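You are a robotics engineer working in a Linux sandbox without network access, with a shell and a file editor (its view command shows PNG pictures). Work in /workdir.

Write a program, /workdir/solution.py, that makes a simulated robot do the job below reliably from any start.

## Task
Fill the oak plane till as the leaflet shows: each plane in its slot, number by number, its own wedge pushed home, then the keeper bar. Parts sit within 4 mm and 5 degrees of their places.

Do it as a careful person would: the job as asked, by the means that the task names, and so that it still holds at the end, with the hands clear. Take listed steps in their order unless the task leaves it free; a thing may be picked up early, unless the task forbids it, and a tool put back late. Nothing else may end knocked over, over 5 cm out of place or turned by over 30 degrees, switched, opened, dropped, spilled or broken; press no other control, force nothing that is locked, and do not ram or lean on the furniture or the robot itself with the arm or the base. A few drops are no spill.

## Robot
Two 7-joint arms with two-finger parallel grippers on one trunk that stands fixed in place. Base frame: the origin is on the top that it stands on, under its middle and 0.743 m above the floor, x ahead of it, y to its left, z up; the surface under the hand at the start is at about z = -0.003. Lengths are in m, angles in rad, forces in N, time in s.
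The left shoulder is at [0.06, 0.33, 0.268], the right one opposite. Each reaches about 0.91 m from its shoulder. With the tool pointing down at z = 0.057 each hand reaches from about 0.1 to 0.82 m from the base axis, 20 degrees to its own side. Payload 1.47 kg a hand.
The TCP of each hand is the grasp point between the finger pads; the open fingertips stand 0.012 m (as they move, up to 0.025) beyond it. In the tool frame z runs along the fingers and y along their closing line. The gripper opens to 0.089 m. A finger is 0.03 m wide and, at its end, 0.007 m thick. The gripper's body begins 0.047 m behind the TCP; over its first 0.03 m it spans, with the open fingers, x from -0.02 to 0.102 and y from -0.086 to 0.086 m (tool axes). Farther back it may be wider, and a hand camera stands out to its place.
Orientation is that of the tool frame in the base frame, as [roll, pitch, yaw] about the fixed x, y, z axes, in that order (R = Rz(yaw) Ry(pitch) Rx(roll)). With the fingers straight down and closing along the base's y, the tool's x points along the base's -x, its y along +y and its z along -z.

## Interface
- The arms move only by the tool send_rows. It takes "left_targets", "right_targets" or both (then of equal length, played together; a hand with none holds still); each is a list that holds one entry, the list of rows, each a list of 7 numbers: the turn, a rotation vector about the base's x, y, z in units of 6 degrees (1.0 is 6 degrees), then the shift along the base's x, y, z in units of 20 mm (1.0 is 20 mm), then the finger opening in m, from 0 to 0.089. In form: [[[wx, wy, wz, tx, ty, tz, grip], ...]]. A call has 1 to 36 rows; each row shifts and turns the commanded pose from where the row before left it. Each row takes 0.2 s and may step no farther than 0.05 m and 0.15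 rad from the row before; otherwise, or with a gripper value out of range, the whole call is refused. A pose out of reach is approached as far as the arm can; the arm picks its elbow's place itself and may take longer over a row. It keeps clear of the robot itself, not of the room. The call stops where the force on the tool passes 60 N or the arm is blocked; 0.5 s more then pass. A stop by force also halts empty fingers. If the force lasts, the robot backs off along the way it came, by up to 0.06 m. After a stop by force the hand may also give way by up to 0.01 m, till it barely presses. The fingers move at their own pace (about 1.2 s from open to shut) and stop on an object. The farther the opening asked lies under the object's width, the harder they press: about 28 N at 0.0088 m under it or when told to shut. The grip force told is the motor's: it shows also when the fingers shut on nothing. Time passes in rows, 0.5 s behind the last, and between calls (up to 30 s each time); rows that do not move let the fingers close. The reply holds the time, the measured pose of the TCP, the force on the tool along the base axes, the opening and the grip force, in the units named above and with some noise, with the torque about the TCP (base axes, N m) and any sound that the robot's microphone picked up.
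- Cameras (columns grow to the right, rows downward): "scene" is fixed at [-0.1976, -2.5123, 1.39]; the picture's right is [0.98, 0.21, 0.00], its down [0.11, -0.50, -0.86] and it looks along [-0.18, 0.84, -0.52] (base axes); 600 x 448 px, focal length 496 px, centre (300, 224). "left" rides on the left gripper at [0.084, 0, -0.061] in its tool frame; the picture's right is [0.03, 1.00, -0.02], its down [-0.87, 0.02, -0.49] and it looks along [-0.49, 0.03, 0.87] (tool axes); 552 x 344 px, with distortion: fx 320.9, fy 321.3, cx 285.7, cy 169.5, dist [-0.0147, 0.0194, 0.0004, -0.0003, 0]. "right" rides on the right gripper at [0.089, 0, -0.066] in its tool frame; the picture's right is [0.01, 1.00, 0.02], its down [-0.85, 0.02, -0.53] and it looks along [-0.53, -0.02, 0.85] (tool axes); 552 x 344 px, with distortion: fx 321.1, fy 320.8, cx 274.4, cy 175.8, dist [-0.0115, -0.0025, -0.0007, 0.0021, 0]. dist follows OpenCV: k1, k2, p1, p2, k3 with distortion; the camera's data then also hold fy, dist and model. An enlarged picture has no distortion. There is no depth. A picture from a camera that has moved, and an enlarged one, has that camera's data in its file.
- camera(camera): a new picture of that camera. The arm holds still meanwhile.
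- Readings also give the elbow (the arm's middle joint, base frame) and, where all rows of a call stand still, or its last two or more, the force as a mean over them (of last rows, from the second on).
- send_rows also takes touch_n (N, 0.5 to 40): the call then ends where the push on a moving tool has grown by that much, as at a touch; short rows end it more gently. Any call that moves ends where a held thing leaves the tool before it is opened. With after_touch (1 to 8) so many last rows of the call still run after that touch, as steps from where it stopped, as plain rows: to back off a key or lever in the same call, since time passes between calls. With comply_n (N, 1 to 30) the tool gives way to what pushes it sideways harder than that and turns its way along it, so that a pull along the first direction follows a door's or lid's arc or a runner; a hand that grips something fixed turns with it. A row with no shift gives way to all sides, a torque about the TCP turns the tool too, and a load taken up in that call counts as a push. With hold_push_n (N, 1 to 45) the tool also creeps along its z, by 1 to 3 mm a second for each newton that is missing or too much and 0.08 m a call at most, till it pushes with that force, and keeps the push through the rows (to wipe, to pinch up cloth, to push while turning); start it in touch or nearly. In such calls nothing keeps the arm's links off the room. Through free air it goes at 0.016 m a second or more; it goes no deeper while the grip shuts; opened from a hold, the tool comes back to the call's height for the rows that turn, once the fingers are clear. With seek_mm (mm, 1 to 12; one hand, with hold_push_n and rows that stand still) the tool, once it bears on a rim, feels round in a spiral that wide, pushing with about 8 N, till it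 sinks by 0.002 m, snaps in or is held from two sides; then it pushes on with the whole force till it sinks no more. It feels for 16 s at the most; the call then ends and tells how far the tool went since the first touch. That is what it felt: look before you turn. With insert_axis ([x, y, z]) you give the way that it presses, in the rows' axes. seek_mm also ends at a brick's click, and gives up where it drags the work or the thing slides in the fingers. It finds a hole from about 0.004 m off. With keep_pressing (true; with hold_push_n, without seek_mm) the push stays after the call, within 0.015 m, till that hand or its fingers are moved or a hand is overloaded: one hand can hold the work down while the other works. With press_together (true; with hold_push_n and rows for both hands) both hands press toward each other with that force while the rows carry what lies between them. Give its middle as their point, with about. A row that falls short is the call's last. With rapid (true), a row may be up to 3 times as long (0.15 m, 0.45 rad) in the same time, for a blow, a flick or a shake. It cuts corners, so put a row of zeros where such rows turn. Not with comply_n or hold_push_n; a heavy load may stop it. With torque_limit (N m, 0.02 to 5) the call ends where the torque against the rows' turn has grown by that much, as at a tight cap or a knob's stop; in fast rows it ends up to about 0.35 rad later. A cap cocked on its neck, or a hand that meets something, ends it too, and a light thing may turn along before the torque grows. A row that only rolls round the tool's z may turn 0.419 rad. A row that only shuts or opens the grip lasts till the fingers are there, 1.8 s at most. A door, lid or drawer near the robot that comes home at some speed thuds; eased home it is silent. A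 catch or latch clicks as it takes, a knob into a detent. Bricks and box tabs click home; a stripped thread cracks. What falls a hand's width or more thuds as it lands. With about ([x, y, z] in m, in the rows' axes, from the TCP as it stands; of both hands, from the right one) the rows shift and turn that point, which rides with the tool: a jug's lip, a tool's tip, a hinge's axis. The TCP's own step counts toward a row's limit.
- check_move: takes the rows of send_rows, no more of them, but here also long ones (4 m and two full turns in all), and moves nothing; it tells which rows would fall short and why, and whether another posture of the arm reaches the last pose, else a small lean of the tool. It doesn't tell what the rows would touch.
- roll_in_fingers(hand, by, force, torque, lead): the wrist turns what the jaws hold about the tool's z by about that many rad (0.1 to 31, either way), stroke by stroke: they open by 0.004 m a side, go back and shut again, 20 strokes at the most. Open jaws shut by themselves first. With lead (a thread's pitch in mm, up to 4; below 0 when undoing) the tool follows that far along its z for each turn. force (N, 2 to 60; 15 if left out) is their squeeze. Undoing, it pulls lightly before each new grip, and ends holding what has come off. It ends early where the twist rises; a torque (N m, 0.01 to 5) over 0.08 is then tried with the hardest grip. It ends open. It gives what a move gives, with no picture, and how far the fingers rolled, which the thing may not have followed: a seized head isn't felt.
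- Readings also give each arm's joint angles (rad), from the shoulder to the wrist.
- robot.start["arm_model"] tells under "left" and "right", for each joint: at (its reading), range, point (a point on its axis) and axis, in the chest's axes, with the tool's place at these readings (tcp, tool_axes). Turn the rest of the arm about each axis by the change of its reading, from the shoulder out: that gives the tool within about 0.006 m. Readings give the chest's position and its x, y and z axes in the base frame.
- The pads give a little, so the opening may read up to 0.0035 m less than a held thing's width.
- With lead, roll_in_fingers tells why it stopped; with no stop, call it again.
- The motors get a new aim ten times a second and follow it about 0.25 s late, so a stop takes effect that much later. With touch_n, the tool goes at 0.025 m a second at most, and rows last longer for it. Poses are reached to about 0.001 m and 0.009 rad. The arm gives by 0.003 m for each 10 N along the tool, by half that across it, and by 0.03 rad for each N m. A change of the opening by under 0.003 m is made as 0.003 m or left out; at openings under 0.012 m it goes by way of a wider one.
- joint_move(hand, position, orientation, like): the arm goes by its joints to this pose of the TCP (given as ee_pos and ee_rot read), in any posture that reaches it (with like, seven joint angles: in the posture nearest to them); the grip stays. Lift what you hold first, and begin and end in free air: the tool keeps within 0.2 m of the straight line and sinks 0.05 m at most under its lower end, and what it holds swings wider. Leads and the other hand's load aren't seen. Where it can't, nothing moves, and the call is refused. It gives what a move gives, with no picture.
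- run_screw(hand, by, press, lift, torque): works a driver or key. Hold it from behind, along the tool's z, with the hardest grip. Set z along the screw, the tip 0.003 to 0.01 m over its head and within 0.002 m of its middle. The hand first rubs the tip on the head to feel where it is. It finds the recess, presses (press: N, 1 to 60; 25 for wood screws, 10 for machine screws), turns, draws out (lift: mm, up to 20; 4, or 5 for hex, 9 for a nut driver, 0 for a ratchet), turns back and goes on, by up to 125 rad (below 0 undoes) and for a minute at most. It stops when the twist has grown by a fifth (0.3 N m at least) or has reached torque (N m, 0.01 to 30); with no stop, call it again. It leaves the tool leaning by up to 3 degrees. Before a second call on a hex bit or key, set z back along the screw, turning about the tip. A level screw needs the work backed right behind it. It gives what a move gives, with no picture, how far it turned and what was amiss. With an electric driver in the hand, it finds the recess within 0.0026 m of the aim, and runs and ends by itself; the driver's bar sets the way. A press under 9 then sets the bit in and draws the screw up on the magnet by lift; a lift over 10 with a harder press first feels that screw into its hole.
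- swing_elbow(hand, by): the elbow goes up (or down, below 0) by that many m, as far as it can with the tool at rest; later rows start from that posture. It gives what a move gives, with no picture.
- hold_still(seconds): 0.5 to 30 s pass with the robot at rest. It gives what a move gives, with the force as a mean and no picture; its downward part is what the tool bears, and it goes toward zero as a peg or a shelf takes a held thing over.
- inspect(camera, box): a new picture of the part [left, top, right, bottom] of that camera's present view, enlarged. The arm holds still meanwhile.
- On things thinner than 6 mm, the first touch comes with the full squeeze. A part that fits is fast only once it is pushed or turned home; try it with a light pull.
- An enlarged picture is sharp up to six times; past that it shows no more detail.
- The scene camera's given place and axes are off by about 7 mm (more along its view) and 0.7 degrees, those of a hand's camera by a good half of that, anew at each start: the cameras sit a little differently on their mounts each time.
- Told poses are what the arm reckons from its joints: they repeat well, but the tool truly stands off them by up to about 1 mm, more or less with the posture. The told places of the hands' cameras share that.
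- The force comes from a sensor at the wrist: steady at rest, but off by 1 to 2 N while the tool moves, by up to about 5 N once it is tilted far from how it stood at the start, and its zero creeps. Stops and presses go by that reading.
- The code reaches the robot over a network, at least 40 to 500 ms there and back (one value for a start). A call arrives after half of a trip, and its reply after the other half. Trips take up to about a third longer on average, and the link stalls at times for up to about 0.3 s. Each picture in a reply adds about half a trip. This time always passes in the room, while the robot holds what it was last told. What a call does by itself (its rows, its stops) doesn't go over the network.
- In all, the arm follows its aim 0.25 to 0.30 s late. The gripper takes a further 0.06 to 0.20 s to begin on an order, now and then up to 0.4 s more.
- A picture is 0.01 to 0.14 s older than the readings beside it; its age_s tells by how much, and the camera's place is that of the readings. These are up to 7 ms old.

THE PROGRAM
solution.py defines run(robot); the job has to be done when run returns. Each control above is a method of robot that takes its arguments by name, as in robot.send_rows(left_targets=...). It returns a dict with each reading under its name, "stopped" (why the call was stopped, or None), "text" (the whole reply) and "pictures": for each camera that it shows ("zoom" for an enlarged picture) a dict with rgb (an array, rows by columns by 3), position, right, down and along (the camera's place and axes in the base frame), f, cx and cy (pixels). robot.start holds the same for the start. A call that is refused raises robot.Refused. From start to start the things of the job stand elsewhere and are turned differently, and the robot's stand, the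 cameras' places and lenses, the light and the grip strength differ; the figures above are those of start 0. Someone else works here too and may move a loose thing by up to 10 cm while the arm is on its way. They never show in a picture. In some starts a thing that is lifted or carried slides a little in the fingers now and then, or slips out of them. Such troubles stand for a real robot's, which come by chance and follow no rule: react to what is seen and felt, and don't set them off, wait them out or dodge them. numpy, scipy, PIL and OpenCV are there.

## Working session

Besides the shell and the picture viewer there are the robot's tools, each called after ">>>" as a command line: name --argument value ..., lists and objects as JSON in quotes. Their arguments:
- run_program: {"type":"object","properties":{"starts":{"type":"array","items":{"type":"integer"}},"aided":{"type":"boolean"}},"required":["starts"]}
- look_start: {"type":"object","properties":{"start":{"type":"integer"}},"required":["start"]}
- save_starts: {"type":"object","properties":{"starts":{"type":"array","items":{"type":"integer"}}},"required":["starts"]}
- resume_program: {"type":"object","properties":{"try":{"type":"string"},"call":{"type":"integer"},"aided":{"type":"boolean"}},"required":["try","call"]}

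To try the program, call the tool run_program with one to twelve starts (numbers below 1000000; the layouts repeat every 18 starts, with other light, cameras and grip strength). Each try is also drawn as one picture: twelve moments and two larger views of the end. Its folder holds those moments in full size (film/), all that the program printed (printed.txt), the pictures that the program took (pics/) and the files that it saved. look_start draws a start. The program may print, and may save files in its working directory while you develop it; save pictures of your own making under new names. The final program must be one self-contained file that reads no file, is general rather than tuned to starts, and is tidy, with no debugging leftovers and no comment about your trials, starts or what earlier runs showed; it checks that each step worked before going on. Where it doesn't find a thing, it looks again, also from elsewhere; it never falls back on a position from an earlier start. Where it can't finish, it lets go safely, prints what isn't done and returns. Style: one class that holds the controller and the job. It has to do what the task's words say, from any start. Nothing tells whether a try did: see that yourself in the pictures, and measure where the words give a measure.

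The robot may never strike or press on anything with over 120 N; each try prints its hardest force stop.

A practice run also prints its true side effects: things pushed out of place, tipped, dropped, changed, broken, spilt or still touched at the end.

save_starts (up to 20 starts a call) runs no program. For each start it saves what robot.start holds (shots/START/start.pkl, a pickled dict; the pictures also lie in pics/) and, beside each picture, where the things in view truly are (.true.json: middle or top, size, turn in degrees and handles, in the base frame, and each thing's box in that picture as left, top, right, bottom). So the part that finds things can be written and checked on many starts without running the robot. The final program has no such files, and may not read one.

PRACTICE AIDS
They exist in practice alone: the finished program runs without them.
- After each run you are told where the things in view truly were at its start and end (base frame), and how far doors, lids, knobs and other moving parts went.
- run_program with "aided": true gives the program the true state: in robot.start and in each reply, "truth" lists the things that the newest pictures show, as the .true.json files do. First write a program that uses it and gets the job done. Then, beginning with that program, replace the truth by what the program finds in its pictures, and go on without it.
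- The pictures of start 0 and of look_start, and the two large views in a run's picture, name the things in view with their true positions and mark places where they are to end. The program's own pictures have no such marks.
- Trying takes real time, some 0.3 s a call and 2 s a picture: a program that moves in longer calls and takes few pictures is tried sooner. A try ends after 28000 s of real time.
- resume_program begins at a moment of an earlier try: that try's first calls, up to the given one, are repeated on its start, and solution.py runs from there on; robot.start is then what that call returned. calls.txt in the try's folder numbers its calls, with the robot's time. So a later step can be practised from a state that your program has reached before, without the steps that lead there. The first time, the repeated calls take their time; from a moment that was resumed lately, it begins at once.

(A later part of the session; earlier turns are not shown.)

View /workdir/pics/m1.png

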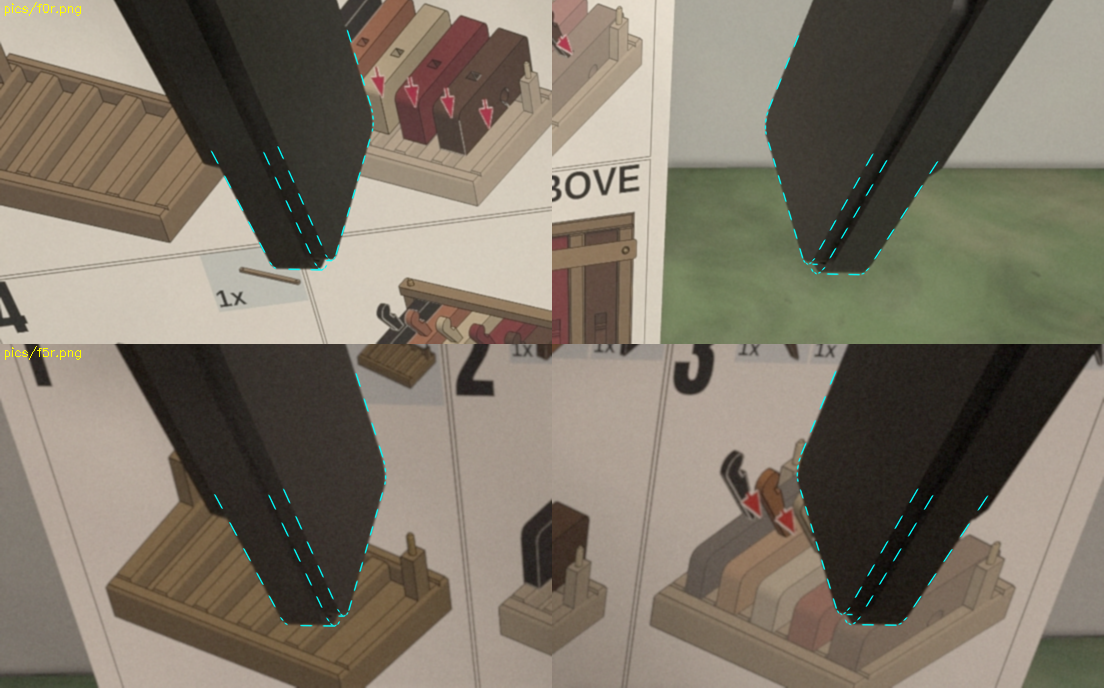

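```bash
cd /workdir && ls -la . src dev && cat src/a_geometry.py
```

```text
.:
total 56
drwxr-xr-x  9 agent agent 4096 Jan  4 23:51 .
drwxr-xr-x 22 root  root  4096 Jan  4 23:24 ..
drwxr-xr-x  2 agent agent 4096 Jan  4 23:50 data
drwxr-xr-x  2 agent agent 4096 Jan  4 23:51 dev
-rw-r--r--  1 agent agent 1081 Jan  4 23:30 lay.py
drwxr-xr-x  2 agent agent 4096 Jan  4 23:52 pics
drwxr-xr-x 23 agent agent 4096 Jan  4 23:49 runs
drwxr-xr-x 40 agent agent 4096 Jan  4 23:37 shots
-rw-r--r--  1 agent agent 5348 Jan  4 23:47 solution.py
drwxr-xr-x  2 agent agent 4096 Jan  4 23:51 src
drwxr-xr-x  3 agent agent 4096 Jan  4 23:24 start0
-rw-r--r--  1 agent agent  480 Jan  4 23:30 summ.py

dev:
total 80
drwxr-xr-x 2 agent agent 4096 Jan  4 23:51 .
drwxr-xr-x 9 agent agent 4096 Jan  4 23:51 ..
-rw-r--r-- 1 agent agent 1609 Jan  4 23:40 ba.py
-rw-r--r-- 1 agent agent 4220 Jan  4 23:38 base.py
-rw-r--r-- 1 agent agent  293 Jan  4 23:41 cal0.pkl
-rw-r--r-- 1 agent agent 5543 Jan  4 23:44 edge.py
-rw-r--r-- 1 agent agent 1606 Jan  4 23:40 meas.py
-rw-r--r-- 1 agent agent  583 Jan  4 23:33 mont.py
-rw-r--r-- 1 agent agent 2603 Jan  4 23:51 off.py
-rw-r--r-- 1 agent agent 1048 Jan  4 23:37 stats.py
-rw-r--r-- 1 agent agent  642 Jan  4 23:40 t1.py
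-rw-r--r-- 1 agent agent  582 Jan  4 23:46 t2.py
-rw-r--r-- 1 agent agent 1969 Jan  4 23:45 t3.py
-rw-r--r-- 1 agent agent  558 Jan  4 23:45 t4.py
-rw-r--r-- 1 agent agent 3081 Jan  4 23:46 t5.py
-rw-r--r-- 1 agent agent  509 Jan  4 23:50 t6.py
-rw-r--r-- 1 agent agent 1671 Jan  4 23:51 t7.py
-rw-r--r-- 1 agent agent 2228 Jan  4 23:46 tillfit.pkl

src:
total 32
drwxr-xr-x 2 agent agent  4096 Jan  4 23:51 .
drwxr-xr-x 9 agent agent  4096 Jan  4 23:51 ..
-rw-r--r-- 1 agent agent  9729 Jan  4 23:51 a_geometry.py
-rw-r--r-- 1 agent agent 11110 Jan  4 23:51 b_pictures.py
"""Fills the oak plane till: the five planes, their wedges, then the keeper bar.

Things are found by fitting edge models of them to the pictures of the hand cameras. Poses are
4 x 4 matrices in the base frame. The drawings are in mm at nominal size; their common scale,
the height of the top and the errors of the cameras are measured anew at each start.
"""
import itertools
from types import SimpleNamespace as Record

import cv2
import numpy as np
from scipy.optimize import linear_sum_assignment
from scipy.spatial.transform import Rotation

MM = 0.001
DEG = np.pi / 180
HANDS = ("left", "right")
UP = np.array([0.0, 0.0, 1.0])
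DOWN = np.diag([-1.0, 1.0, -1.0])
WIDE_OPEN = 0.089

# Planes: x runs from the heel, which bears the number, to the toe; z = 0 is the sole.
COLOURS = ("black", "orange", "cream", "red", "brown")
PLANE_WIDTHS = (20, 25, 30, 35, 40)
PLANE_HEIGHT = 68
MORTISE = (-24.0, -8.8)
BED_ANGLE = 55 * DEG

# Wedges: x runs from the middle of the head to the tip; z = 0 is the edge that lies on the bed.
WEDGE_WIDTHS = (8, 9.5, 11, 12.5, 14)
WEDGE_REACH = 108
HEAD_RADIUS = 11
HOME_DEPTH = 68

# Till: x runs from the numbered rail to the pins, y to the left; z = 0 is its foot.
SLOT_X = 3.2
SLOT_Y = (108.0, 64.0, 15.0, -39.0, -98.0)
SLOT_FLOOR = 20
TILL_RIM = 42
POST_TOP = 88.7
PIN = (71.2, 128.8, 112)
KEEPER_HEIGHT = 14


# ---------------------------------------------------------------- geometry

def turn(vector):
    return cv2.Rodrigues(np.asarray(vector, float))[0]


def turn_of(matrix):
    return Rotation.from_matrix(matrix[:3, :3]).as_rotvec()


def frame(position=(0, 0, 0), rotation=np.eye(3)):
    pose = np.eye(4)
    pose[:3, :3] = rotation
    pose[:3, 3] = position
    return pose


def level(position, yaw):
    return frame(position, turn(yaw * UP))


def moved(pose, shift):
    return frame(pose[:3, 3] + shift, pose[:3, :3])


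def inverse(pose):
    return np.linalg.inv(pose)


def apply(pose, points):
    return np.asarray(points) @ pose[:3, :3].T + pose[:3, 3]


def heading(pose):
    return np.arctan2(pose[1, 0], pose[0, 0])


def wrap(angle):
    return (angle + np.pi) % (2 * np.pi) - np.pi


def norm(vectors):
    return np.linalg.norm(vectors, axis=-1)


# ---------------------------------------------------------------- shapes

def rectangle(left, right, low, high):
    return [(left, low), (right, low), (right, high), (left, high)]


def arc(x, y, radius, first, last, count):
    angles = np.linspace(first, last, count) * DEG
    return [(x + radius * np.cos(a), y + radius * np.sin(a)) for a in angles]


def prism(outline, axis, low, high):
    """A convex, anticlockwise outline drawn out along an axis.

    Gives its edges (two ends and the normals of the two faces) and its bounding planes.
    """
    corners = np.insert(np.array(outline, float), axis, 0, axis=1)
    sides = np.roll(outline, -1, axis=0) - np.array(outline)
    normals = np.insert(sides[:, ::-1] * [1, -1] / norm(sides)[:, None], axis, 0, axis=1)
    along = np.eye(3)[axis]
    low, high = sorted((low, high))
    edges = []
    for i, (a, b) in enumerate(zip(corners, np.roll(corners, -1, axis=0))):
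        edges.append([a + low * along, b + low * along, normals[i], -along])
        edges.append([a + high * along, b + high * along, normals[i], along])
        edges.append([a + low * along, a + high * along, normals[i], normals[i - 1]])
    planes = np.vstack([np.c_[normals, (normals * corners).sum(1)], [*along, high], [*-along, -low]])
    return np.array(edges), planes


def box(x, y, z):
    return prism(rectangle(*sorted(x), *sorted(y)), 2, *z)


def marking(outline, axis, height):
    """The rim of a hole in the face that lies at that height along the axis."""
    corners = np.insert(np.array(outline, float), axis, height, axis=1)
    normal = np.eye(3)[axis] * np.sign(height)
    return np.array([[a, b, normal, normal / 2] for a, b in zip(corners, np.roll(corners, -1, axis=0))])


def make_shape(prisms, markings=(), scale=1.0, step=10):
    """Joins prisms into a shape in metres: long lines, short edges and convex solids."""
    lines = np.concatenate([edges for edges, _ in prisms] + list(markings))
    pieces = []
    for a, b, first, second in lines:
        cuts = np.linspace(a, b, int(np.ceil(norm(b - a) / step)) + 1)
        pieces += [[p, q, first, second] for p, q in zip(cuts, cuts[1:])]
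    edges = np.array(pieces)
    for _, planes in prisms:
        for out, back in ((2, 3), (3, 2)):
            beside = edges[:, :2].mean(1) + 0.3 * edges[:, out] - 0.05 * edges[:, back]
            edges = edges[(beside @ planes[:, :3].T > planes[:, 3]).any(1)]
    edges[:, :2] *= scale * MM
    lines[:, :2] *= scale * MM
    points = edges[:, :2].mean(1)
    low, high = lines[:, 0].min(0), lines[:, 0].max(0)
    return Record(edges=edges, lines=lines, points=points, middle=(low + high) / 2, size=high - low,
                  solids=[planes * [1, 1, 1, scale * MM] for _, planes in prisms])


def till_shape(scale):
    rim, floor, neck = TILL_RIM, SLOT_FLOOR, TILL_RIM - 4
    front, back, side = SLOT_X - 96.4, SLOT_X + 96.4, 138
    prisms = [box((-114.3, 114.3), (-side, side), (0, floor)),
              prism([(-114.3, floor), (front, floor), (front, neck), (front - 2.5, rim), (-114.3, rim)],
                    1, -side, side),
              prism([(back, floor), (114.3, floor), (114.3, rim), (back + 2.5, rim), (back, neck)],
                    1, -side, side)]
    slots = [(y - width / 2 - 0.8, y + width / 2 + 0.8) for y, width in zip(SLOT_Y, PLANE_WIDTHS)]
    for right, left in zip([s[1] for s in slots] + [-side], [side] + [s[0] for s in slots]):
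        outline = [(right, floor), (left, floor)]
        outline += [(left, rim)] if left == side else [(left, neck), (left - 2.5, rim)]
        outline += [(right, rim)] if right == -side else [(right + 2.5, rim), (right, neck)]
        prisms.append(prism(outline, 0, front, back))
    for sign in (1, -1):
        prisms.append(box((PIN[0] - 12, PIN[0] + 12), (sign * 121.8, sign * 136.3), (rim, POST_TOP)))
        prisms.append(prism(arc(PIN[0], sign * PIN[1], 4, 0, 336, 15), 2, POST_TOP, PIN[2] - 2.5))
    floors = [marking(rectangle(front, back, *slot), 2, floor) for slot in slots]
    return make_shape(prisms, floors, scale, step=20)


def plane_shape(index, scale):
    half, slit, top = PLANE_WIDTHS[index] / 2, WEDGE_WIDTHS[index] / 2 + 0.55, PLANE_HEIGHT
    outline = [(-95, 0), (95, 0)] + arc(87, top - 8, 8, 0, 90, 5) + arc(-81, top - 14, 14, 90, 180, 5)
    holes = [marking(rectangle(*MORTISE, -slit, slit), 2, top)]
    holes += [marking(arc(20, 23, 10, 0, 315, 8), 1, y) for y in (half, -half)]
    return make_shape([prism(outline, 1, -half, half)], holes, scale, step=14)


def wedge_shape(index, scale):
    half = WEDGE_WIDTHS[index] / 2
    outlines = ([(25.3, 0), (WEDGE_REACH, 0), (WEDGE_REACH, 1.9), (25.3, 16.4)], rectangle(0, 25.3, 0, 11.4),
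                arc(0, HEAD_RADIUS, HEAD_RADIUS, -90, 247.5, 16))
    return make_shape([prism(outline, 1, -half, half) for outline in outlines], scale=scale)


def keeper_shape(scale):
    outline = (arc(139, 8, 4, 0, 90, 5) + arc(-139, 8, 4, 90, 180, 5)
               + arc(-139, -8, 4, 180, 270, 5) + arc(139, -8, 4, 270, 360, 5))
    holes = [marking(arc(x, 0, 4.8, 0, 330, 12), 2, z)
             for x in (PIN[1], -PIN[1]) for z in (KEEPER_HEIGHT, -0.01)]
    return make_shape([prism(outline, 2, 0, KEEPER_HEIGHT)], holes, scale, step=16)


def leaflet_shape():
    """The leaflet on its stand; x runs from its lower edge to the back."""
    return make_shape([prism([(0, 0), (193, 0), (135, 265)], 1, -210, 210)], step=30)


def fingertip(opening):
    """How far the fingertips stand beyond the TCP: the fingers swing on links."""
    return np.sqrt(0.055 ** 2 - (opening / 2 - 0.009) ** 2) - 0.030


FP = dict(a=0.5, b=1.8, c=7.5, px=15, pz=1, pr=2.5, hx=16, hz=0, hr=3)


def finger_shape(opening):
    """The front ends of the fingers in the tool frame: a pad on a plate, either side."""
    tip, gap = fingertip(opening) / MM, opening / MM / 2
    prisms = []
    g = Record(**FP)
    for half, end, radius, inner, outer in ((g.px, tip - g.pz, g.pr, g.a, g.b), (g.hx, tip - g.hz, g.hr, g.b, g.c)):
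        outline = ([(-half, tip - 20), (half, tip - 20)] + arc(half - radius, end - radius, radius, 0, 90, 5)
                   + arc(radius - half, end - radius, radius, 90, 180, 5))
        prisms += [prism(outline, 1, sign * (gap + inner), sign * (gap + outer)) for sign in (1, -1)]
    shape = make_shape(prisms, step=4.1)
    shape.edges = shape.edges[shape.points[:, 2] > (tip - 19) * MM]
    return shape


def finger_solids(opening):
    """Two boxes that cover the fingers in a picture."""
    tip, gap = fingertip(opening), opening / 2
    return [box((-0.017, 0.018), (sign * (gap - 0.0005), sign * (gap + thick)), (-0.07, end))[1]
            for sign in (1, -1) for thick, end in ((0.009, tip + 0.001), (0.016, tip - 0.010), (0.04, tip - 0.04))]


def clearance(points, solids):
    """How far each point lies outside the solids, or a little less; below zero inside."""
    return np.min([(points @ s[:, :3].T - s[:, 3]).max(-1) for s in solids], axis=0)


def hidden(points, eye, solids):
    """Which points have one of the solids between them and the eye."""
    blocked = np.zeros(len(points), bool)
    for planes in solids:
        near = points @ planes[:, :3].T - planes[:, 3] + 0.2 * MM
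        far = eye @ planes[:, :3].T - planes[:, 3] + 0.2 * MM
        crossing = near / (near - far - 1e-12)
        enters = np.where(near > far, crossing, 0).max(1).clip(0, None)
        blocked |= enters < np.where(near <= far, crossing, 1).min(1).clip(None, 1)
    return blocked
```

```bash
cd /workdir && cat src/b_pictures.py && cat dev/base.py && cat dev/off.py && cat solution.py | tail -80
```

```text
# ---------------------------------------------------------------- pictures

def project(view, points):
    """Pixels of points that are given in the camera's frame."""
    return points[..., :2] / np.maximum(points[..., 2:], 1e-3) * view.focal + view.centre


def in_picture(view, pixels):
    return ((pixels > 3) & (pixels < np.array(view.image.shape[1::-1]) - 4)).all(-1)


def sample(image, pixels):
    grid = pixels.reshape(-1, pixels.shape[-2], 2).astype(np.float32)
    values = cv2.remap(image, grid, None, cv2.INTER_LINEAR, borderMode=cv2.BORDER_REPLICATE)
    return values.reshape(pixels.shape[:-1] + image.shape[2:])


def unobstructed(view, points, screens):
    """Which points of the camera's frame are seen; screens are solids with their poses there."""
    seen = in_picture(view, project(view, points))
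    for solids, pose in screens:
        back = inverse(pose)
        seen[seen] = ~hidden(apply(back, points[seen]), back[:3, 3], solids)
    return seen


def facing(edges, eye):
    """Which edges show from the eye: creases on the near side, rounded faces at their outline."""
    sides = np.einsum("ij,ikj->ik", eye - edges[:, :2].mean(1), edges[:, 2:]) > 0
    rounded = (edges[:, 2] * edges[:, 3]).sum(1) > 0.9
    return np.where(rounded, sides[:, 0] ^ sides[:, 1], sides.any(1))


def visible_edges(view, shape, pose, screens):
    """The ends of the short edges that are seen of a shape at that pose in the camera's frame."""
    eye = inverse(pose)[:3, 3]
    ends = shape.edges[facing(shape.edges, eye), :2]
    pixels = project(view, apply(pose, ends))
    ends = ends[in_picture(view, pixels).all(1) & (norm(pixels[:, 1] - pixels[:, 0]) > 0.7)]
    ends = ends[~hidden(ends.mean(1), eye, shape.solids)]
    return ends[unobstructed(view, apply(pose, ends.reshape(-1, 3)), screens).reshape(-1, 2).all(1)]


def firmness(contrast):
    """From a relative change of colour per pixel to a belief in an edge, 0 to 1."""
    return contrast ** 2 / (contrast ** 2 + 0.035 ** 2)


def scan(view, pixels, reach):
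    """Looks for edges of the picture across each short edge, up to reach pixels either way."""
    run = pixels[:, 1] - pixels[:, 0]
    normals = run[:, ::-1] * [-1, 1] / norm(run)[:, None]
    steps = np.arange(-np.ceil(reach) - 2, np.ceil(reach) + 3)
    along = np.linspace(0.1, 0.9, 7)[:, None, None]
    grid = pixels[:, :1, None] + run[:, None, None] * along + normals[:, None, None] * steps[:, None]
    profile = sample(view.image, grid).mean(1)
    slope = norm(profile[:, 2:] - profile[:, :-2]) / 2
    before, here, after = slope[:, :-2], slope[:, 1:-1], slope[:, 2:]
    peak = (here > before) & (here >= after)
    offsets = steps[2:-2] + peak * 0.5 * (before - after) / np.minimum(before - 2 * here + after, -1e-6)
    return Record(normals=normals, offsets=offsets, lengths=norm(run), middles=pixels.mean(1),
                  belief=peak * firmness(here / (profile[:, 2:-2].mean(2) + 25)))


def best_shift(scans, slopes, random):
    """A random search for the change of parameters that lays most edges on edges of the pictures."""
    count = slopes[0].shape[1]
    tries = np.zeros((1, count))
    for width in (1.2, 0.4, 0.15):
        tries = np.repeat(tries, 600 // len(tries), axis=0)
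        tries[1:] += width * random.standard_normal((len(tries) - 1, count))
        score, total = np.zeros(len(tries)), 0.0
        for found, slope in zip(scans, slopes):
            size = found.belief.shape[1]
            blur = max(0.8, 0.25 * width * np.median(norm(slope)))
            table = cv2.GaussianBlur(found.belief, (0, 1), blur) * blur * 2.5
            columns = np.rint(tries @ slope.T + size // 2).astype(int).clip(0, size - 1)
            weights = np.minimum(found.lengths, 12)
            score += np.minimum(table, 1)[np.arange(len(slope)), columns] @ weights
            total += weights.sum()
        tries = tries[np.argsort(0.002 * (tries ** 2).sum(1) - score / total)[:12]]
    return tries[0]


def align(place, spread, reaches, searches=0):
    """Finds the parameters that lay shapes on their pictures.

    place(parameters) lists (view, shape, pose in the camera's frame, screens); spread is how far
    each parameter is expected to be off. Random searches come first, then one robust
    least-squares step for each reach, the distance in mm within which an edge is looked for.
    """
    spread = np.asarray(spread, float)
    basis = np.diag(spread)[spread > 0]
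    state = np.zeros(len(basis))
    random = np.random.default_rng(0)
    for reach in [None] * searches + list(reaches):
        nudged = [place(state @ basis + 1e-3 * row) for row in basis]
        scans, slopes, rows = [], [], []
        for k, (view, shape, pose, screens) in enumerate(place(state @ basis)):
            ends = visible_edges(view, shape, pose, screens)
            if len(ends) < 3:
                continue
            points = apply(pose, ends)
            pixels = project(view, points)
            motion = np.stack([project(view, apply(n[k][2], ends)).mean(1) - pixels.mean(1) for n in nudged], 1) * 1e3
            if reach is None:
                span = min(3 * np.sqrt((motion ** 2).sum((1, 2))).mean() + 2, 150)
            else:
                span = max(1.6, reach * MM * view.focal[0] / points[..., 2].mean())
            found = scan(view, pixels, span)
            scans.append(found)
            slopes.append((motion * found.normals[:, None]).sum(2))
            nearest = np.arange(len(ends)), (found.belief * np.exp(-(found.offsets / span) ** 2)).argmax(1)
            weights = found.belief[nearest] * np.minimum(found.lengths, 12) / 12
            rows.append(np.c_[found.offsets[nearest], weights, np.full(len(ends), span / 2)])
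        if not scans:
            break
        if reach is None:
            state += best_shift(scans, slopes, random)
            continue
        slope, (offsets, weights, tolerance) = np.vstack(slopes), np.vstack(rows).T
        step = np.zeros_like(state)
        for _ in range(5):
            weighted = slope.T * weights / (1 + ((slope @ step - offsets) / tolerance) ** 2) ** 2
            step = np.linalg.solve(weighted @ slope + np.eye(len(state)), weighted @ offsets - state)
        state += step
    return state @ basis


def support(placed, tolerance=1.0):
    """The share of the visible edges that the pictures show within tolerance mm, and their amount."""
    found_weight, total = 0.0, 0.0
    for view, shape, pose, screens in placed:
        points = apply(pose, visible_edges(view, shape, pose, screens))
        if len(points):
            span = max(1.0, tolerance * MM * view.focal[0] / points[..., 2].mean())
            found = scan(view, project(view, points), 2 * span)
            weights = np.minimum(found.lengths, 6) / 6
            found_weight += (found.belief * np.exp(-0.5 * (found.offsets / span) ** 2)).max(1) @ weights
            total += weights.sum()
    return found_weight / (total + 3), total


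def prepare_search(view):
    """Adds the picture's straight lines and its belief in an edge in eight directions."""
    if hasattr(view, "segments"):
        return
    tone = np.log(view.image + 20)
    red, green, blue = cv2.split(tone)
    segments = [np.zeros((0, 2, 2))]
    for channel in (130 * (tone.mean(2) - 3.3), 128 + 300 * (red - green), 128 + 250 * (green - blue)):
        lines = cv2.createLineSegmentDetector(quant=1.0).detect(channel.clip(0, 255).astype(np.uint8))[0]
        if lines is not None:
            segments.append(lines.reshape(-1, 2, 2))
    view.segments = np.concatenate(segments)
    smooth = cv2.GaussianBlur(view.image, (0, 0), 0.8)
    shade = 8 * (smooth.mean(2, keepdims=True) + 25)
    across, down = (cv2.Sobel(smooth, cv2.CV_32F, *order) / shade for order in ((1, 0), (0, 1)))
    slopes = [norm(np.cos(a) * across + np.sin(a) * down) for a in np.arange(8, dtype=np.float32) * np.pi / 8]
    view.edge_maps = np.array([cv2.dilate(firmness((slopes[k - 4] - slopes[k]).clip(0, None) / 1.5), np.ones((2, 2)))
                               for k in range(8)])


def poses_on_lines(view, camera, shape, rest, step):
    """Places (x, y, yaw) at which a long edge of a resting shape lies on a line of the picture."""
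    rays = np.dstack([(view.segments - view.centre) / view.focal, np.ones((len(view.segments), 2))])
    rays = rays @ camera[:3, :3].T
    rays = rays[(rays[..., 2] < -0.3).all(1)]
    eye, places = camera[:3, 3], [np.zeros((0, 3))]
    lengths = norm(shape.lines[:, 1] - shape.lines[:, 0])
    for line in shape.lines[lengths > 0.8 * lengths.max()]:
        ends, normals = apply(rest, line[:2]), line[2:] @ rest[:3, :3].T
        length = norm((ends[1] - ends[0])[:2])
        for pair in (rays, rays[:, ::-1]):
            hits = eye[:2] + pair[..., :2] * ((ends[:, 2] - eye[2]) / pair[..., 2])[..., None]
            hits = hits @ [1, 1j]
            seen = abs(hits[:, 1] - hits[:, 0])
            way = (hits[:, 1] - hits[:, 0]) / seen
            spin = way * length / ((ends[1] - ends[0]) @ [1, 1j, 0])
            toward = (eye @ [1, 1j, 0] - hits.mean(1)) / spin
            toward = np.c_[toward.real, toward.imag, np.full(len(toward), eye[2] - ends[0, 2])]
            keep = (seen > 0.3 * length) & (seen < 1.7 * length) & (toward @ normals.T > 0).any(1)
            slides = np.arange(-0.4 * length, 0.4 * length, step)
            origin = (hits.mean(1) - spin * (ends.mean(0) @ [1, 1j, 0]))[:, None] + way[:, None] * slides
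            keep = keep[:, None] & (abs(slides) < abs(length - seen)[:, None] / 2 + 2 * step)
            places.append(np.c_[origin[keep].real, origin[keep].imag, np.angle(spin)[keep.nonzero()[0]]])
    return np.vstack(places)


def edge_votes(view, camera, shape, rest, places, free):
    """For each place (x, y, yaw) the edge belief summed over the shape's edges, and their number."""
    edges = shape.edges[(shape.edges[:, 2] * shape.edges[:, 3]).sum(1) < 0.9]
    edges = edges[np.random.default_rng(0).permutation(len(edges))[:110]]
    ends = apply(rest, edges[:, :2]).astype(np.float32)
    normals = (edges[:, 2:] @ rest[:3, :3].T).astype(np.float32)
    spins = Rotation.from_euler("z", places[:, 2:]).as_matrix()
    eyes = np.einsum("nji,nj->ni", spins, camera[:3, 3] - places * [1, 1, 0]).astype(np.float32)
    to_camera = (camera[:3, :3].T @ spins).astype(np.float32)
    points = (ends.reshape(-1, 3) - eyes[:, None]) @ to_camera.transpose(0, 2, 1)
    pixels = project(view, points).reshape(len(places), -1, 2, 2)
    run, middle = pixels[:, :, 1] - pixels[:, :, 0], (pixels[:, :, 0] + pixels[:, :, 1]) / 2 + 0.5
    direction = np.rint(np.arctan2(run[..., 1], run[..., 0]) * 8 / np.pi).astype(int) % 8
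    column = middle[..., 0].clip(0, free.shape[1] - 1).astype(int)
    row = middle[..., 1].clip(0, free.shape[0] - 1).astype(int)
    front = [eyes @ normals[:, k].T > (ends[:, 0] * normals[:, k]).sum(1) for k in (0, 1)]
    weights = (front[0] | front[1]) * free[row, column] * np.minimum(np.hypot(run[..., 0], run[..., 1]), 6) / 6
    return (view.edge_maps[direction, row, column] * weights).sum(1), weights.sum(1)

import numpy as np, cv2, pickle
from scipy.spatial.transform import Rotation as Rot
DOWN=np.diag([-1.,1.,-1.])
def rv(v): return cv2.Rodrigues(np.asarray(v,float))[0]
def Rz(a): return rv([0,0,a])
def Ry(a): return rv([0,a,0])
def Rx(a): return rv([a,0,0])
def logR(R): return Rot.from_matrix(R).as_rotvec()
def wrap(a): return (a+np.pi)%(2*np.pi)-np.pi
rad=np.radians
np.set_printoptions(precision=4,suppress=True,linewidth=200)
def split(R):
    z=R[:,2]; ax=np.cross([0,0,-1.],z); n=np.linalg.norm(ax)
    sw=ax/max(n,1e-9)*np.arctan2(n,-z[2]); M=rv(-sw)@R@DOWN
    return sw,np.arctan2(M[1,0],M[0,0])
class B:
    def __init__(s,robot):
        s.r=robot; s.last=robot.start; s.n=0; s.model=robot.start['arm_model']; s.chest=np.array(robot.start['chest position'])
        s.grip={h:robot.start[h+'_gripper_width'] for h in('left','right')}
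        s.mount={}
        for h in s.grip:
            p,R=s.pose(h); c=robot.start['pictures'][h]
            s.mount[h]=(R.T@(c['position']-p),R.T@np.array([c['right'],c['down'],c['along']]).T)
        s.truth={o['name']:o for o in robot.start.get('truth',[])}
    def pose(s,h):
        return np.array(s.last[h+'_ee_pos']),Rot.from_euler('xyz',s.last[h+'_ee_rot']).as_matrix()
    def fk(s,h,q):
        m=s.model[h]; R=np.eye(3); t=s.chest.copy(); P=[];A=[]
        for i in range(7):
            a=np.array(m['axis'][i]);c=np.array(m['point'][i]); P.append(R@c+t);A.append(R@a)
            Q=rv(a*(q[i]-m['at'][i])); t=t+R@(c-Q@c); R=R@Q
        return R@m['tcp']+t,R@np.array(m['tool_axes']).T,np.array(P),np.array(A)
    def ik(s,h,q,p,R,it=6):
        q=q.copy()
        for _ in range(it):
            pp,RR,P,A=s.fk(h,q); e=np.r_[p-pp,.3*logR(R@RR.T)]
            J=np.vstack([np.cross(A,pp-P).T,.3*A.T])
            q+=J.T@np.linalg.solve(J@J.T+1e-4*np.eye(6),e)
        return q
    def move(s,h,p=None,R=None,g=None,step=0.04,astep=0.13,settle=0,**kw):
        p0,R0=s.pose(h)
        p=p0 if p is None else np.array(p,float); R=R0 if R is None else R
        if g is not None: s.grip[h]=g
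        s0,y0=split(R0); s1,y1=split(R); dy=wrap(y1-y0)
        at=lambda t:(p0+t*(p-p0),rv(s0+t*(s1-s0))@Rz(y0+t*dy)@DOWN)
        q=np.array(s.last[h+'_joint angles'])
        for t in np.linspace(0,1,15)[1:]: q=s.ik(h,q,*at(t))
        sign=1 if h=='left' else -1
        dy+=sign*(wrap(q[6])-q[6]); q[6]=wrap(q[6])
        n=int(max(1,np.ceil(np.linalg.norm(p-p0)/step),np.ceil((abs(dy)+np.linalg.norm(s1-s0))/astep)))
        P=[at(i/n) for i in range(n+1)]
        rows=[list(logR(b[1]@a[1].T)/rad(6))+list((b[0]-a[0])/.02)+[s.grip[h]] for a,b in zip(P,P[1:])]+[[0]*6+[s.grip[h]]]*settle
        for i in range(0,len(rows),36):
            s.last=s.r.send_rows(**{h+'_targets':[[list(map(float,r)) for r in rows[i:i+36]]]},**kw)
            if s.last['stopped']: print('stopped',s.last['stopped']); break
        pp,RR=s.pose(h)
        print(h,'t',s.last['clock'],'err mm',(pp-p)*1e3,'mrad',logR(RR@R.T).round(3)*1e3,'q',s.last[h+'_joint angles'],'pred',q.round(2))
        return s.last
    def look(s,h,target,dist,az,tilt,up=8):
        """camera heading az, tilt from vertical; target `up` degrees off the axis, away from the fingers"""
        d=Rz(rad(az))@Ry(-rad(tilt))@[0,0,-1.]
        c,Rc=s.mount[h]; pitch=np.arctan2(-Rc[0,2],Rc[2,2])
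        R=Rz(rad(az))@Ry(pitch-rad(up)-rad(tilt))@DOWN
        return s.move(h,np.array(target)-d*dist-R@c,R)
    def shot(s,h,name,box=None):
        r=s.r.camera(camera=h) if box is None else s.r.inspect(camera=h,box=[int(v) for v in box])
        pic=r['pictures'][h if box is None else 'zoom']
        s.truth.update({o['name']:o for o in r.get('truth',[])})
        pickle.dump(dict(pic=pic,hand=h,pose=s.pose(h),truth=dict(s.truth),last={k:v for k,v in s.last.items() if k not in('pictures','text')}),open(name+'.pkl','wb'))
        cv2.imwrite(name+'.png',pic['rgb'][::-1,::-1,::-1])
        return r
    def zoom(s,h,name,target,half):
        p,R=s.pose(h);c,Rc=s.mount[h];k=s.r.start['pictures'][h]
        X=(R@Rc).T@(np.array(target)-p-R@c); u=k['cx']+k['f']*X[0]/X[2];v=k['cy']+k['f']*X[1]/X[2];r=half*k['f']/X[2]
        return s.shot(h,name,[max(0,u-r),max(0,v-r*.62),min(552,u+r),min(344,v+r*.62)])
import sys,glob,os,pickle,time,json
os.environ['OMP_NUM_THREADS']='1';os.environ['OPENBLAS_NUM_THREADS']='1'
exec(''.join(open(f).read() for f in sorted(glob.glob('/workdir/src/*.py'))))
cv2.setNumThreads(1)
np.set_printoptions(precision=2,suppress=True,linewidth=200)
def loadview(f):
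    d=pickle.load(open(f,'rb')); c=d['pic']
    focal=np.array([c['f'],c.get('fy',c['f'])],np.float32);centre=np.array([c['cx'],c['cy']],np.float32)-.5
    K=np.array([[focal[0],0,centre[0]],[0,focal[1],centre[1]],[0,0,1.]]); im=c['rgb'].astype(np.float32)
    if 'dist' in c:
        m=cv2.initUndistortRectifyMap(K,np.array(c['dist']),None,K,im.shape[1::-1],cv2.CV_32FC1); im=cv2.remap(im,*m,cv2.INTER_CUBIC,borderMode=cv2.BORDER_REPLICATE).clip(0,255)
    told=frame(c['position'],Rotation.from_matrix(np.array([c['right'],c['down'],c['along']]).T).as_matrix())
    return Record(name=os.path.basename(f)[:-4],image=cv2.GaussianBlur(im,(0,0),.7),focal=focal,centre=centre,told=told,hand=d['hand'],tool=frame(*d['pose']),truth=d['truth'],opening=d['last'][d['hand']+'_gripper_width'],last=d['last'])
def draw(placed,name=None,cols=3,sc=1):
    ims={}
    for v,m,T,occ in placed:
        if id(v) not in ims: ims[id(v)]=cv2.resize((255*(v.image[...,::-1]/255.)**.75).astype(np.uint8)[:344],None,fx=sc,fy=sc,interpolation=cv2.INTER_CUBIC)
        for a,b in (project(v,apply(T,visible_edges(v,m,T,occ)))+.5)*sc-.5: cv2.line(ims[id(v)],tuple((a*16).astype(int)),tuple(((a+b)*8).astype(int)),(255,255,0),1,cv2.LINE_AA,4)
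    L=[i[::-1,::-1] for i in ims.values()]
    if name: save(L,name,cols)
    return L
def save(L,name,cols=3):
    L=L+[L[0]*0]*(-len(L)%cols)
    cv2.imwrite(name,np.vstack([np.hstack(L[i:i+cols]) for i in range(0,len(L),cols)]))
def truth(T):
    s=(T['oak plane till']['size'][0]+T['oak plane till']['size'][1]+T['keeper bar']['size'][0]+T['red plane']['size'][0])/.9832
    z0=np.mean([T[n]['centre'][2]-.034*s for n in T if n.endswith('plane') and n.split()[0] in COLOURS]+[T['oak plane till']['centre'][2]-.056*s,T['oak plane till']['foot_top_z'][0],T['oak plane till']['foot_top_z'][1]-.112*s,T['keeper bar']['centre'][2]-.007*s]*3)
    P={}
    for n,o in T.items():
        c=np.array(o['centre']);a=o['yaw']*DEG
        if n=='oak plane till': P['till']=level([*c[:2],z0],a+np.pi/2)
        elif n=='leaflet': P[n]=level([*c[:2],z0],a+np.pi/2)@frame([-.0965,0,0])
        elif n.endswith('plane'): P[n]=level([*c[:2],z0],a+np.pi)
        elif n.endswith('wedge'): P[n]=level([*c[:2],c[2]-.0112*s],a+np.pi)@frame([-.0485*s,0,0])
        else: P[n]=level([*c[:2],z0],a)
    return s,z0,P
        s.grip={h:robot.start[h+'_gripper_width'] for h in('left','right')}
        s.mount={}
        for h in s.grip:
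            p,R=s.pose(h); c=robot.start['pictures'][h]
            s.mount[h]=(R.T@(c['position']-p),R.T@np.array([c['right'],c['down'],c['along']]).T)
        s.truth={o['name']:o for o in robot.start.get('truth',[])}
    def pose(s,h):
        return np.array(s.last[h+'_ee_pos']),Rot.from_euler('xyz',s.last[h+'_ee_rot']).as_matrix()
    def fk(s,h,q):
        m=s.model[h]; R=np.eye(3); t=s.chest.copy(); P=[];A=[]
        for i in range(7):
            a=np.array(m['axis'][i]);c=np.array(m['point'][i]); P.append(R@c+t);A.append(R@a)
            Q=rv(a*(q[i]-m['at'][i])); t=t+R@(c-Q@c); R=R@Q
        return R@m['tcp']+t,R@np.array(m['tool_axes']).T,np.array(P),np.array(A)
    def ik(s,h,q,p,R,it=6):
        q=q.copy()
        for _ in range(it):
            pp,RR,P,A=s.fk(h,q); e=np.r_[p-pp,.3*logR(R@RR.T)]
            J=np.vstack([np.cross(A,pp-P).T,.3*A.T])
            q+=J.T@np.linalg.solve(J@J.T+1e-4*np.eye(6),e)
        return q
    def move(s,h,p=None,R=None,g=None,step=0.04,astep=0.13,settle=0,**kw):
        p0,R0=s.pose(h)
        p=p0 if p is None else np.array(p,float); R=R0 if R is None else R
        if g is not None: s.grip[h]=g
        s0,y0=split(R0); s1,y1=split(R); dy=wrap(y1-y0)
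        at=lambda t:(p0+t*(p-p0),rv(s0+t*(s1-s0))@Rz(y0+t*dy)@DOWN)
        q=np.array(s.last[h+'_joint angles'])
        for t in np.linspace(0,1,15)[1:]: q=s.ik(h,q,*at(t))
        sign=1 if h=='left' else -1
        dy+=sign*(wrap(q[6])-q[6]); q[6]=wrap(q[6])
        n=int(max(1,np.ceil(np.linalg.norm(p-p0)/step),np.ceil((abs(dy)+np.linalg.norm(s1-s0))/astep)))
        P=[at(i/n) for i in range(n+1)]
        rows=[list(logR(b[1]@a[1].T)/rad(6))+list((b[0]-a[0])/.02)+[s.grip[h]] for a,b in zip(P,P[1:])]+[[0]*6+[s.grip[h]]]*settle
        for i in range(0,len(rows),36):
            s.last=s.r.send_rows(**{h+'_targets':[[list(map(float,r)) for r in rows[i:i+36]]]},**kw)
            if s.last['stopped']: print('stopped',s.last['stopped']); break
        pp,RR=s.pose(h)
        print(h,'t',s.last['clock'],'err mm',(pp-p)*1e3,'mrad',logR(RR@R.T).round(3)*1e3,'q',s.last[h+'_joint angles'],'pred',q.round(2))
        return s.last
    def look(s,h,target,dist,az,tilt,up=8):
        """camera heading az, tilt from vertical; target `up` degrees off the axis, away from the fingers"""
        d=Rz(rad(az))@Ry(-rad(tilt))@[0,0,-1.]
        c,Rc=s.mount[h]; pitch=np.arctan2(-Rc[0,2],Rc[2,2])
        R=Rz(rad(az))@Ry(pitch-rad(up)-rad(tilt))@DOWN
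        return s.move(h,np.array(target)-d*dist-R@c,R)
    def shot(s,h,name,box=None):
        r=s.r.camera(camera=h) if box is None else s.r.inspect(camera=h,box=[int(v) for v in box])
        pic=r['pictures'][h if box is None else 'zoom']
        s.truth.update({o['name']:o for o in r.get('truth',[])})
        pickle.dump(dict(pic=pic,hand=h,pose=s.pose(h),truth=dict(s.truth),last={k:v for k,v in s.last.items() if k not in('pictures','text')}),open(name+'.pkl','wb'))
        cv2.imwrite(name+'.png',pic['rgb'][::-1,::-1,::-1])
        return r
    def zoom(s,h,name,target,half):
        p,R=s.pose(h);c,Rc=s.mount[h];k=s.r.start['pictures'][h]
        X=(R@Rc).T@(np.array(target)-p-R@c); u=k['cx']+k['f']*X[0]/X[2];v=k['cy']+k['f']*X[1]/X[2];r=half*k['f']/X[2]
        return s.shot(h,name,[max(0,u-r),max(0,v-r*.62),min(552,u+r),min(344,v+r*.62)])
def tiles(b,h,n):
    b.shot(h,n)
    for j,(u,v) in enumerate([(0,0),(260,0),(0,162),(260,162)]): b.shot(h,n+'_%d'%j,[u,v,u+292,v+182])
def run(robot):
    import builtins; global print
    print=lambda *a:None
    b=B(robot); y0=b.pose('left')[0][1]
    for h in('right','left'):
        b.shot(h,h[0]+'s'); p,R=b.pose(h)
        for j,y in enumerate((.046,-.046)): b.zoom(h,h[0]+'f%d'%j,p+R@[0.008,y,0.002],.033)
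    h='right'; p,R=b.pose(h); b.move(h,[.37,p[1],.35])
    for i,y in enumerate([.1,-.07,-.24,-.41]):
        b.look(h,[.36,y,0],.42,-90,0,up=4)
        tiles(b,h,'r%d'%i) if i in(1,2) else b.shot(h,'r%d'%i)
    h='left'; p,R=b.pose(h)
    for i,y in enumerate([min(y0,.44),.28,.12]):
        b.look(h,[.34,y,0],.43,-90,0,up=4); b.shot(h,'l%d'%i)
    if y0>.5: b.look(h,[.34,min(y0,.62),0],.43,-90,0,up=4); b.shot(h,'l3')
    else: b.look(h,[.34,y0,0],.43,-90,0,up=4)
    b.move(h,[.33,.36,.33],Rz(rad(-90))@DOWN)
    t=b.truth['oak plane till']['centre']; h='right'
    b.look(h,[t[0],t[1],0],.38,-180,5,up=6); b.shot(h,'r4')
    b.move(h,g=0.,settle=1); p,R=b.pose(h); b.zoom(h,'rf2',p+R@[0.012,0,0.012],.033)
```

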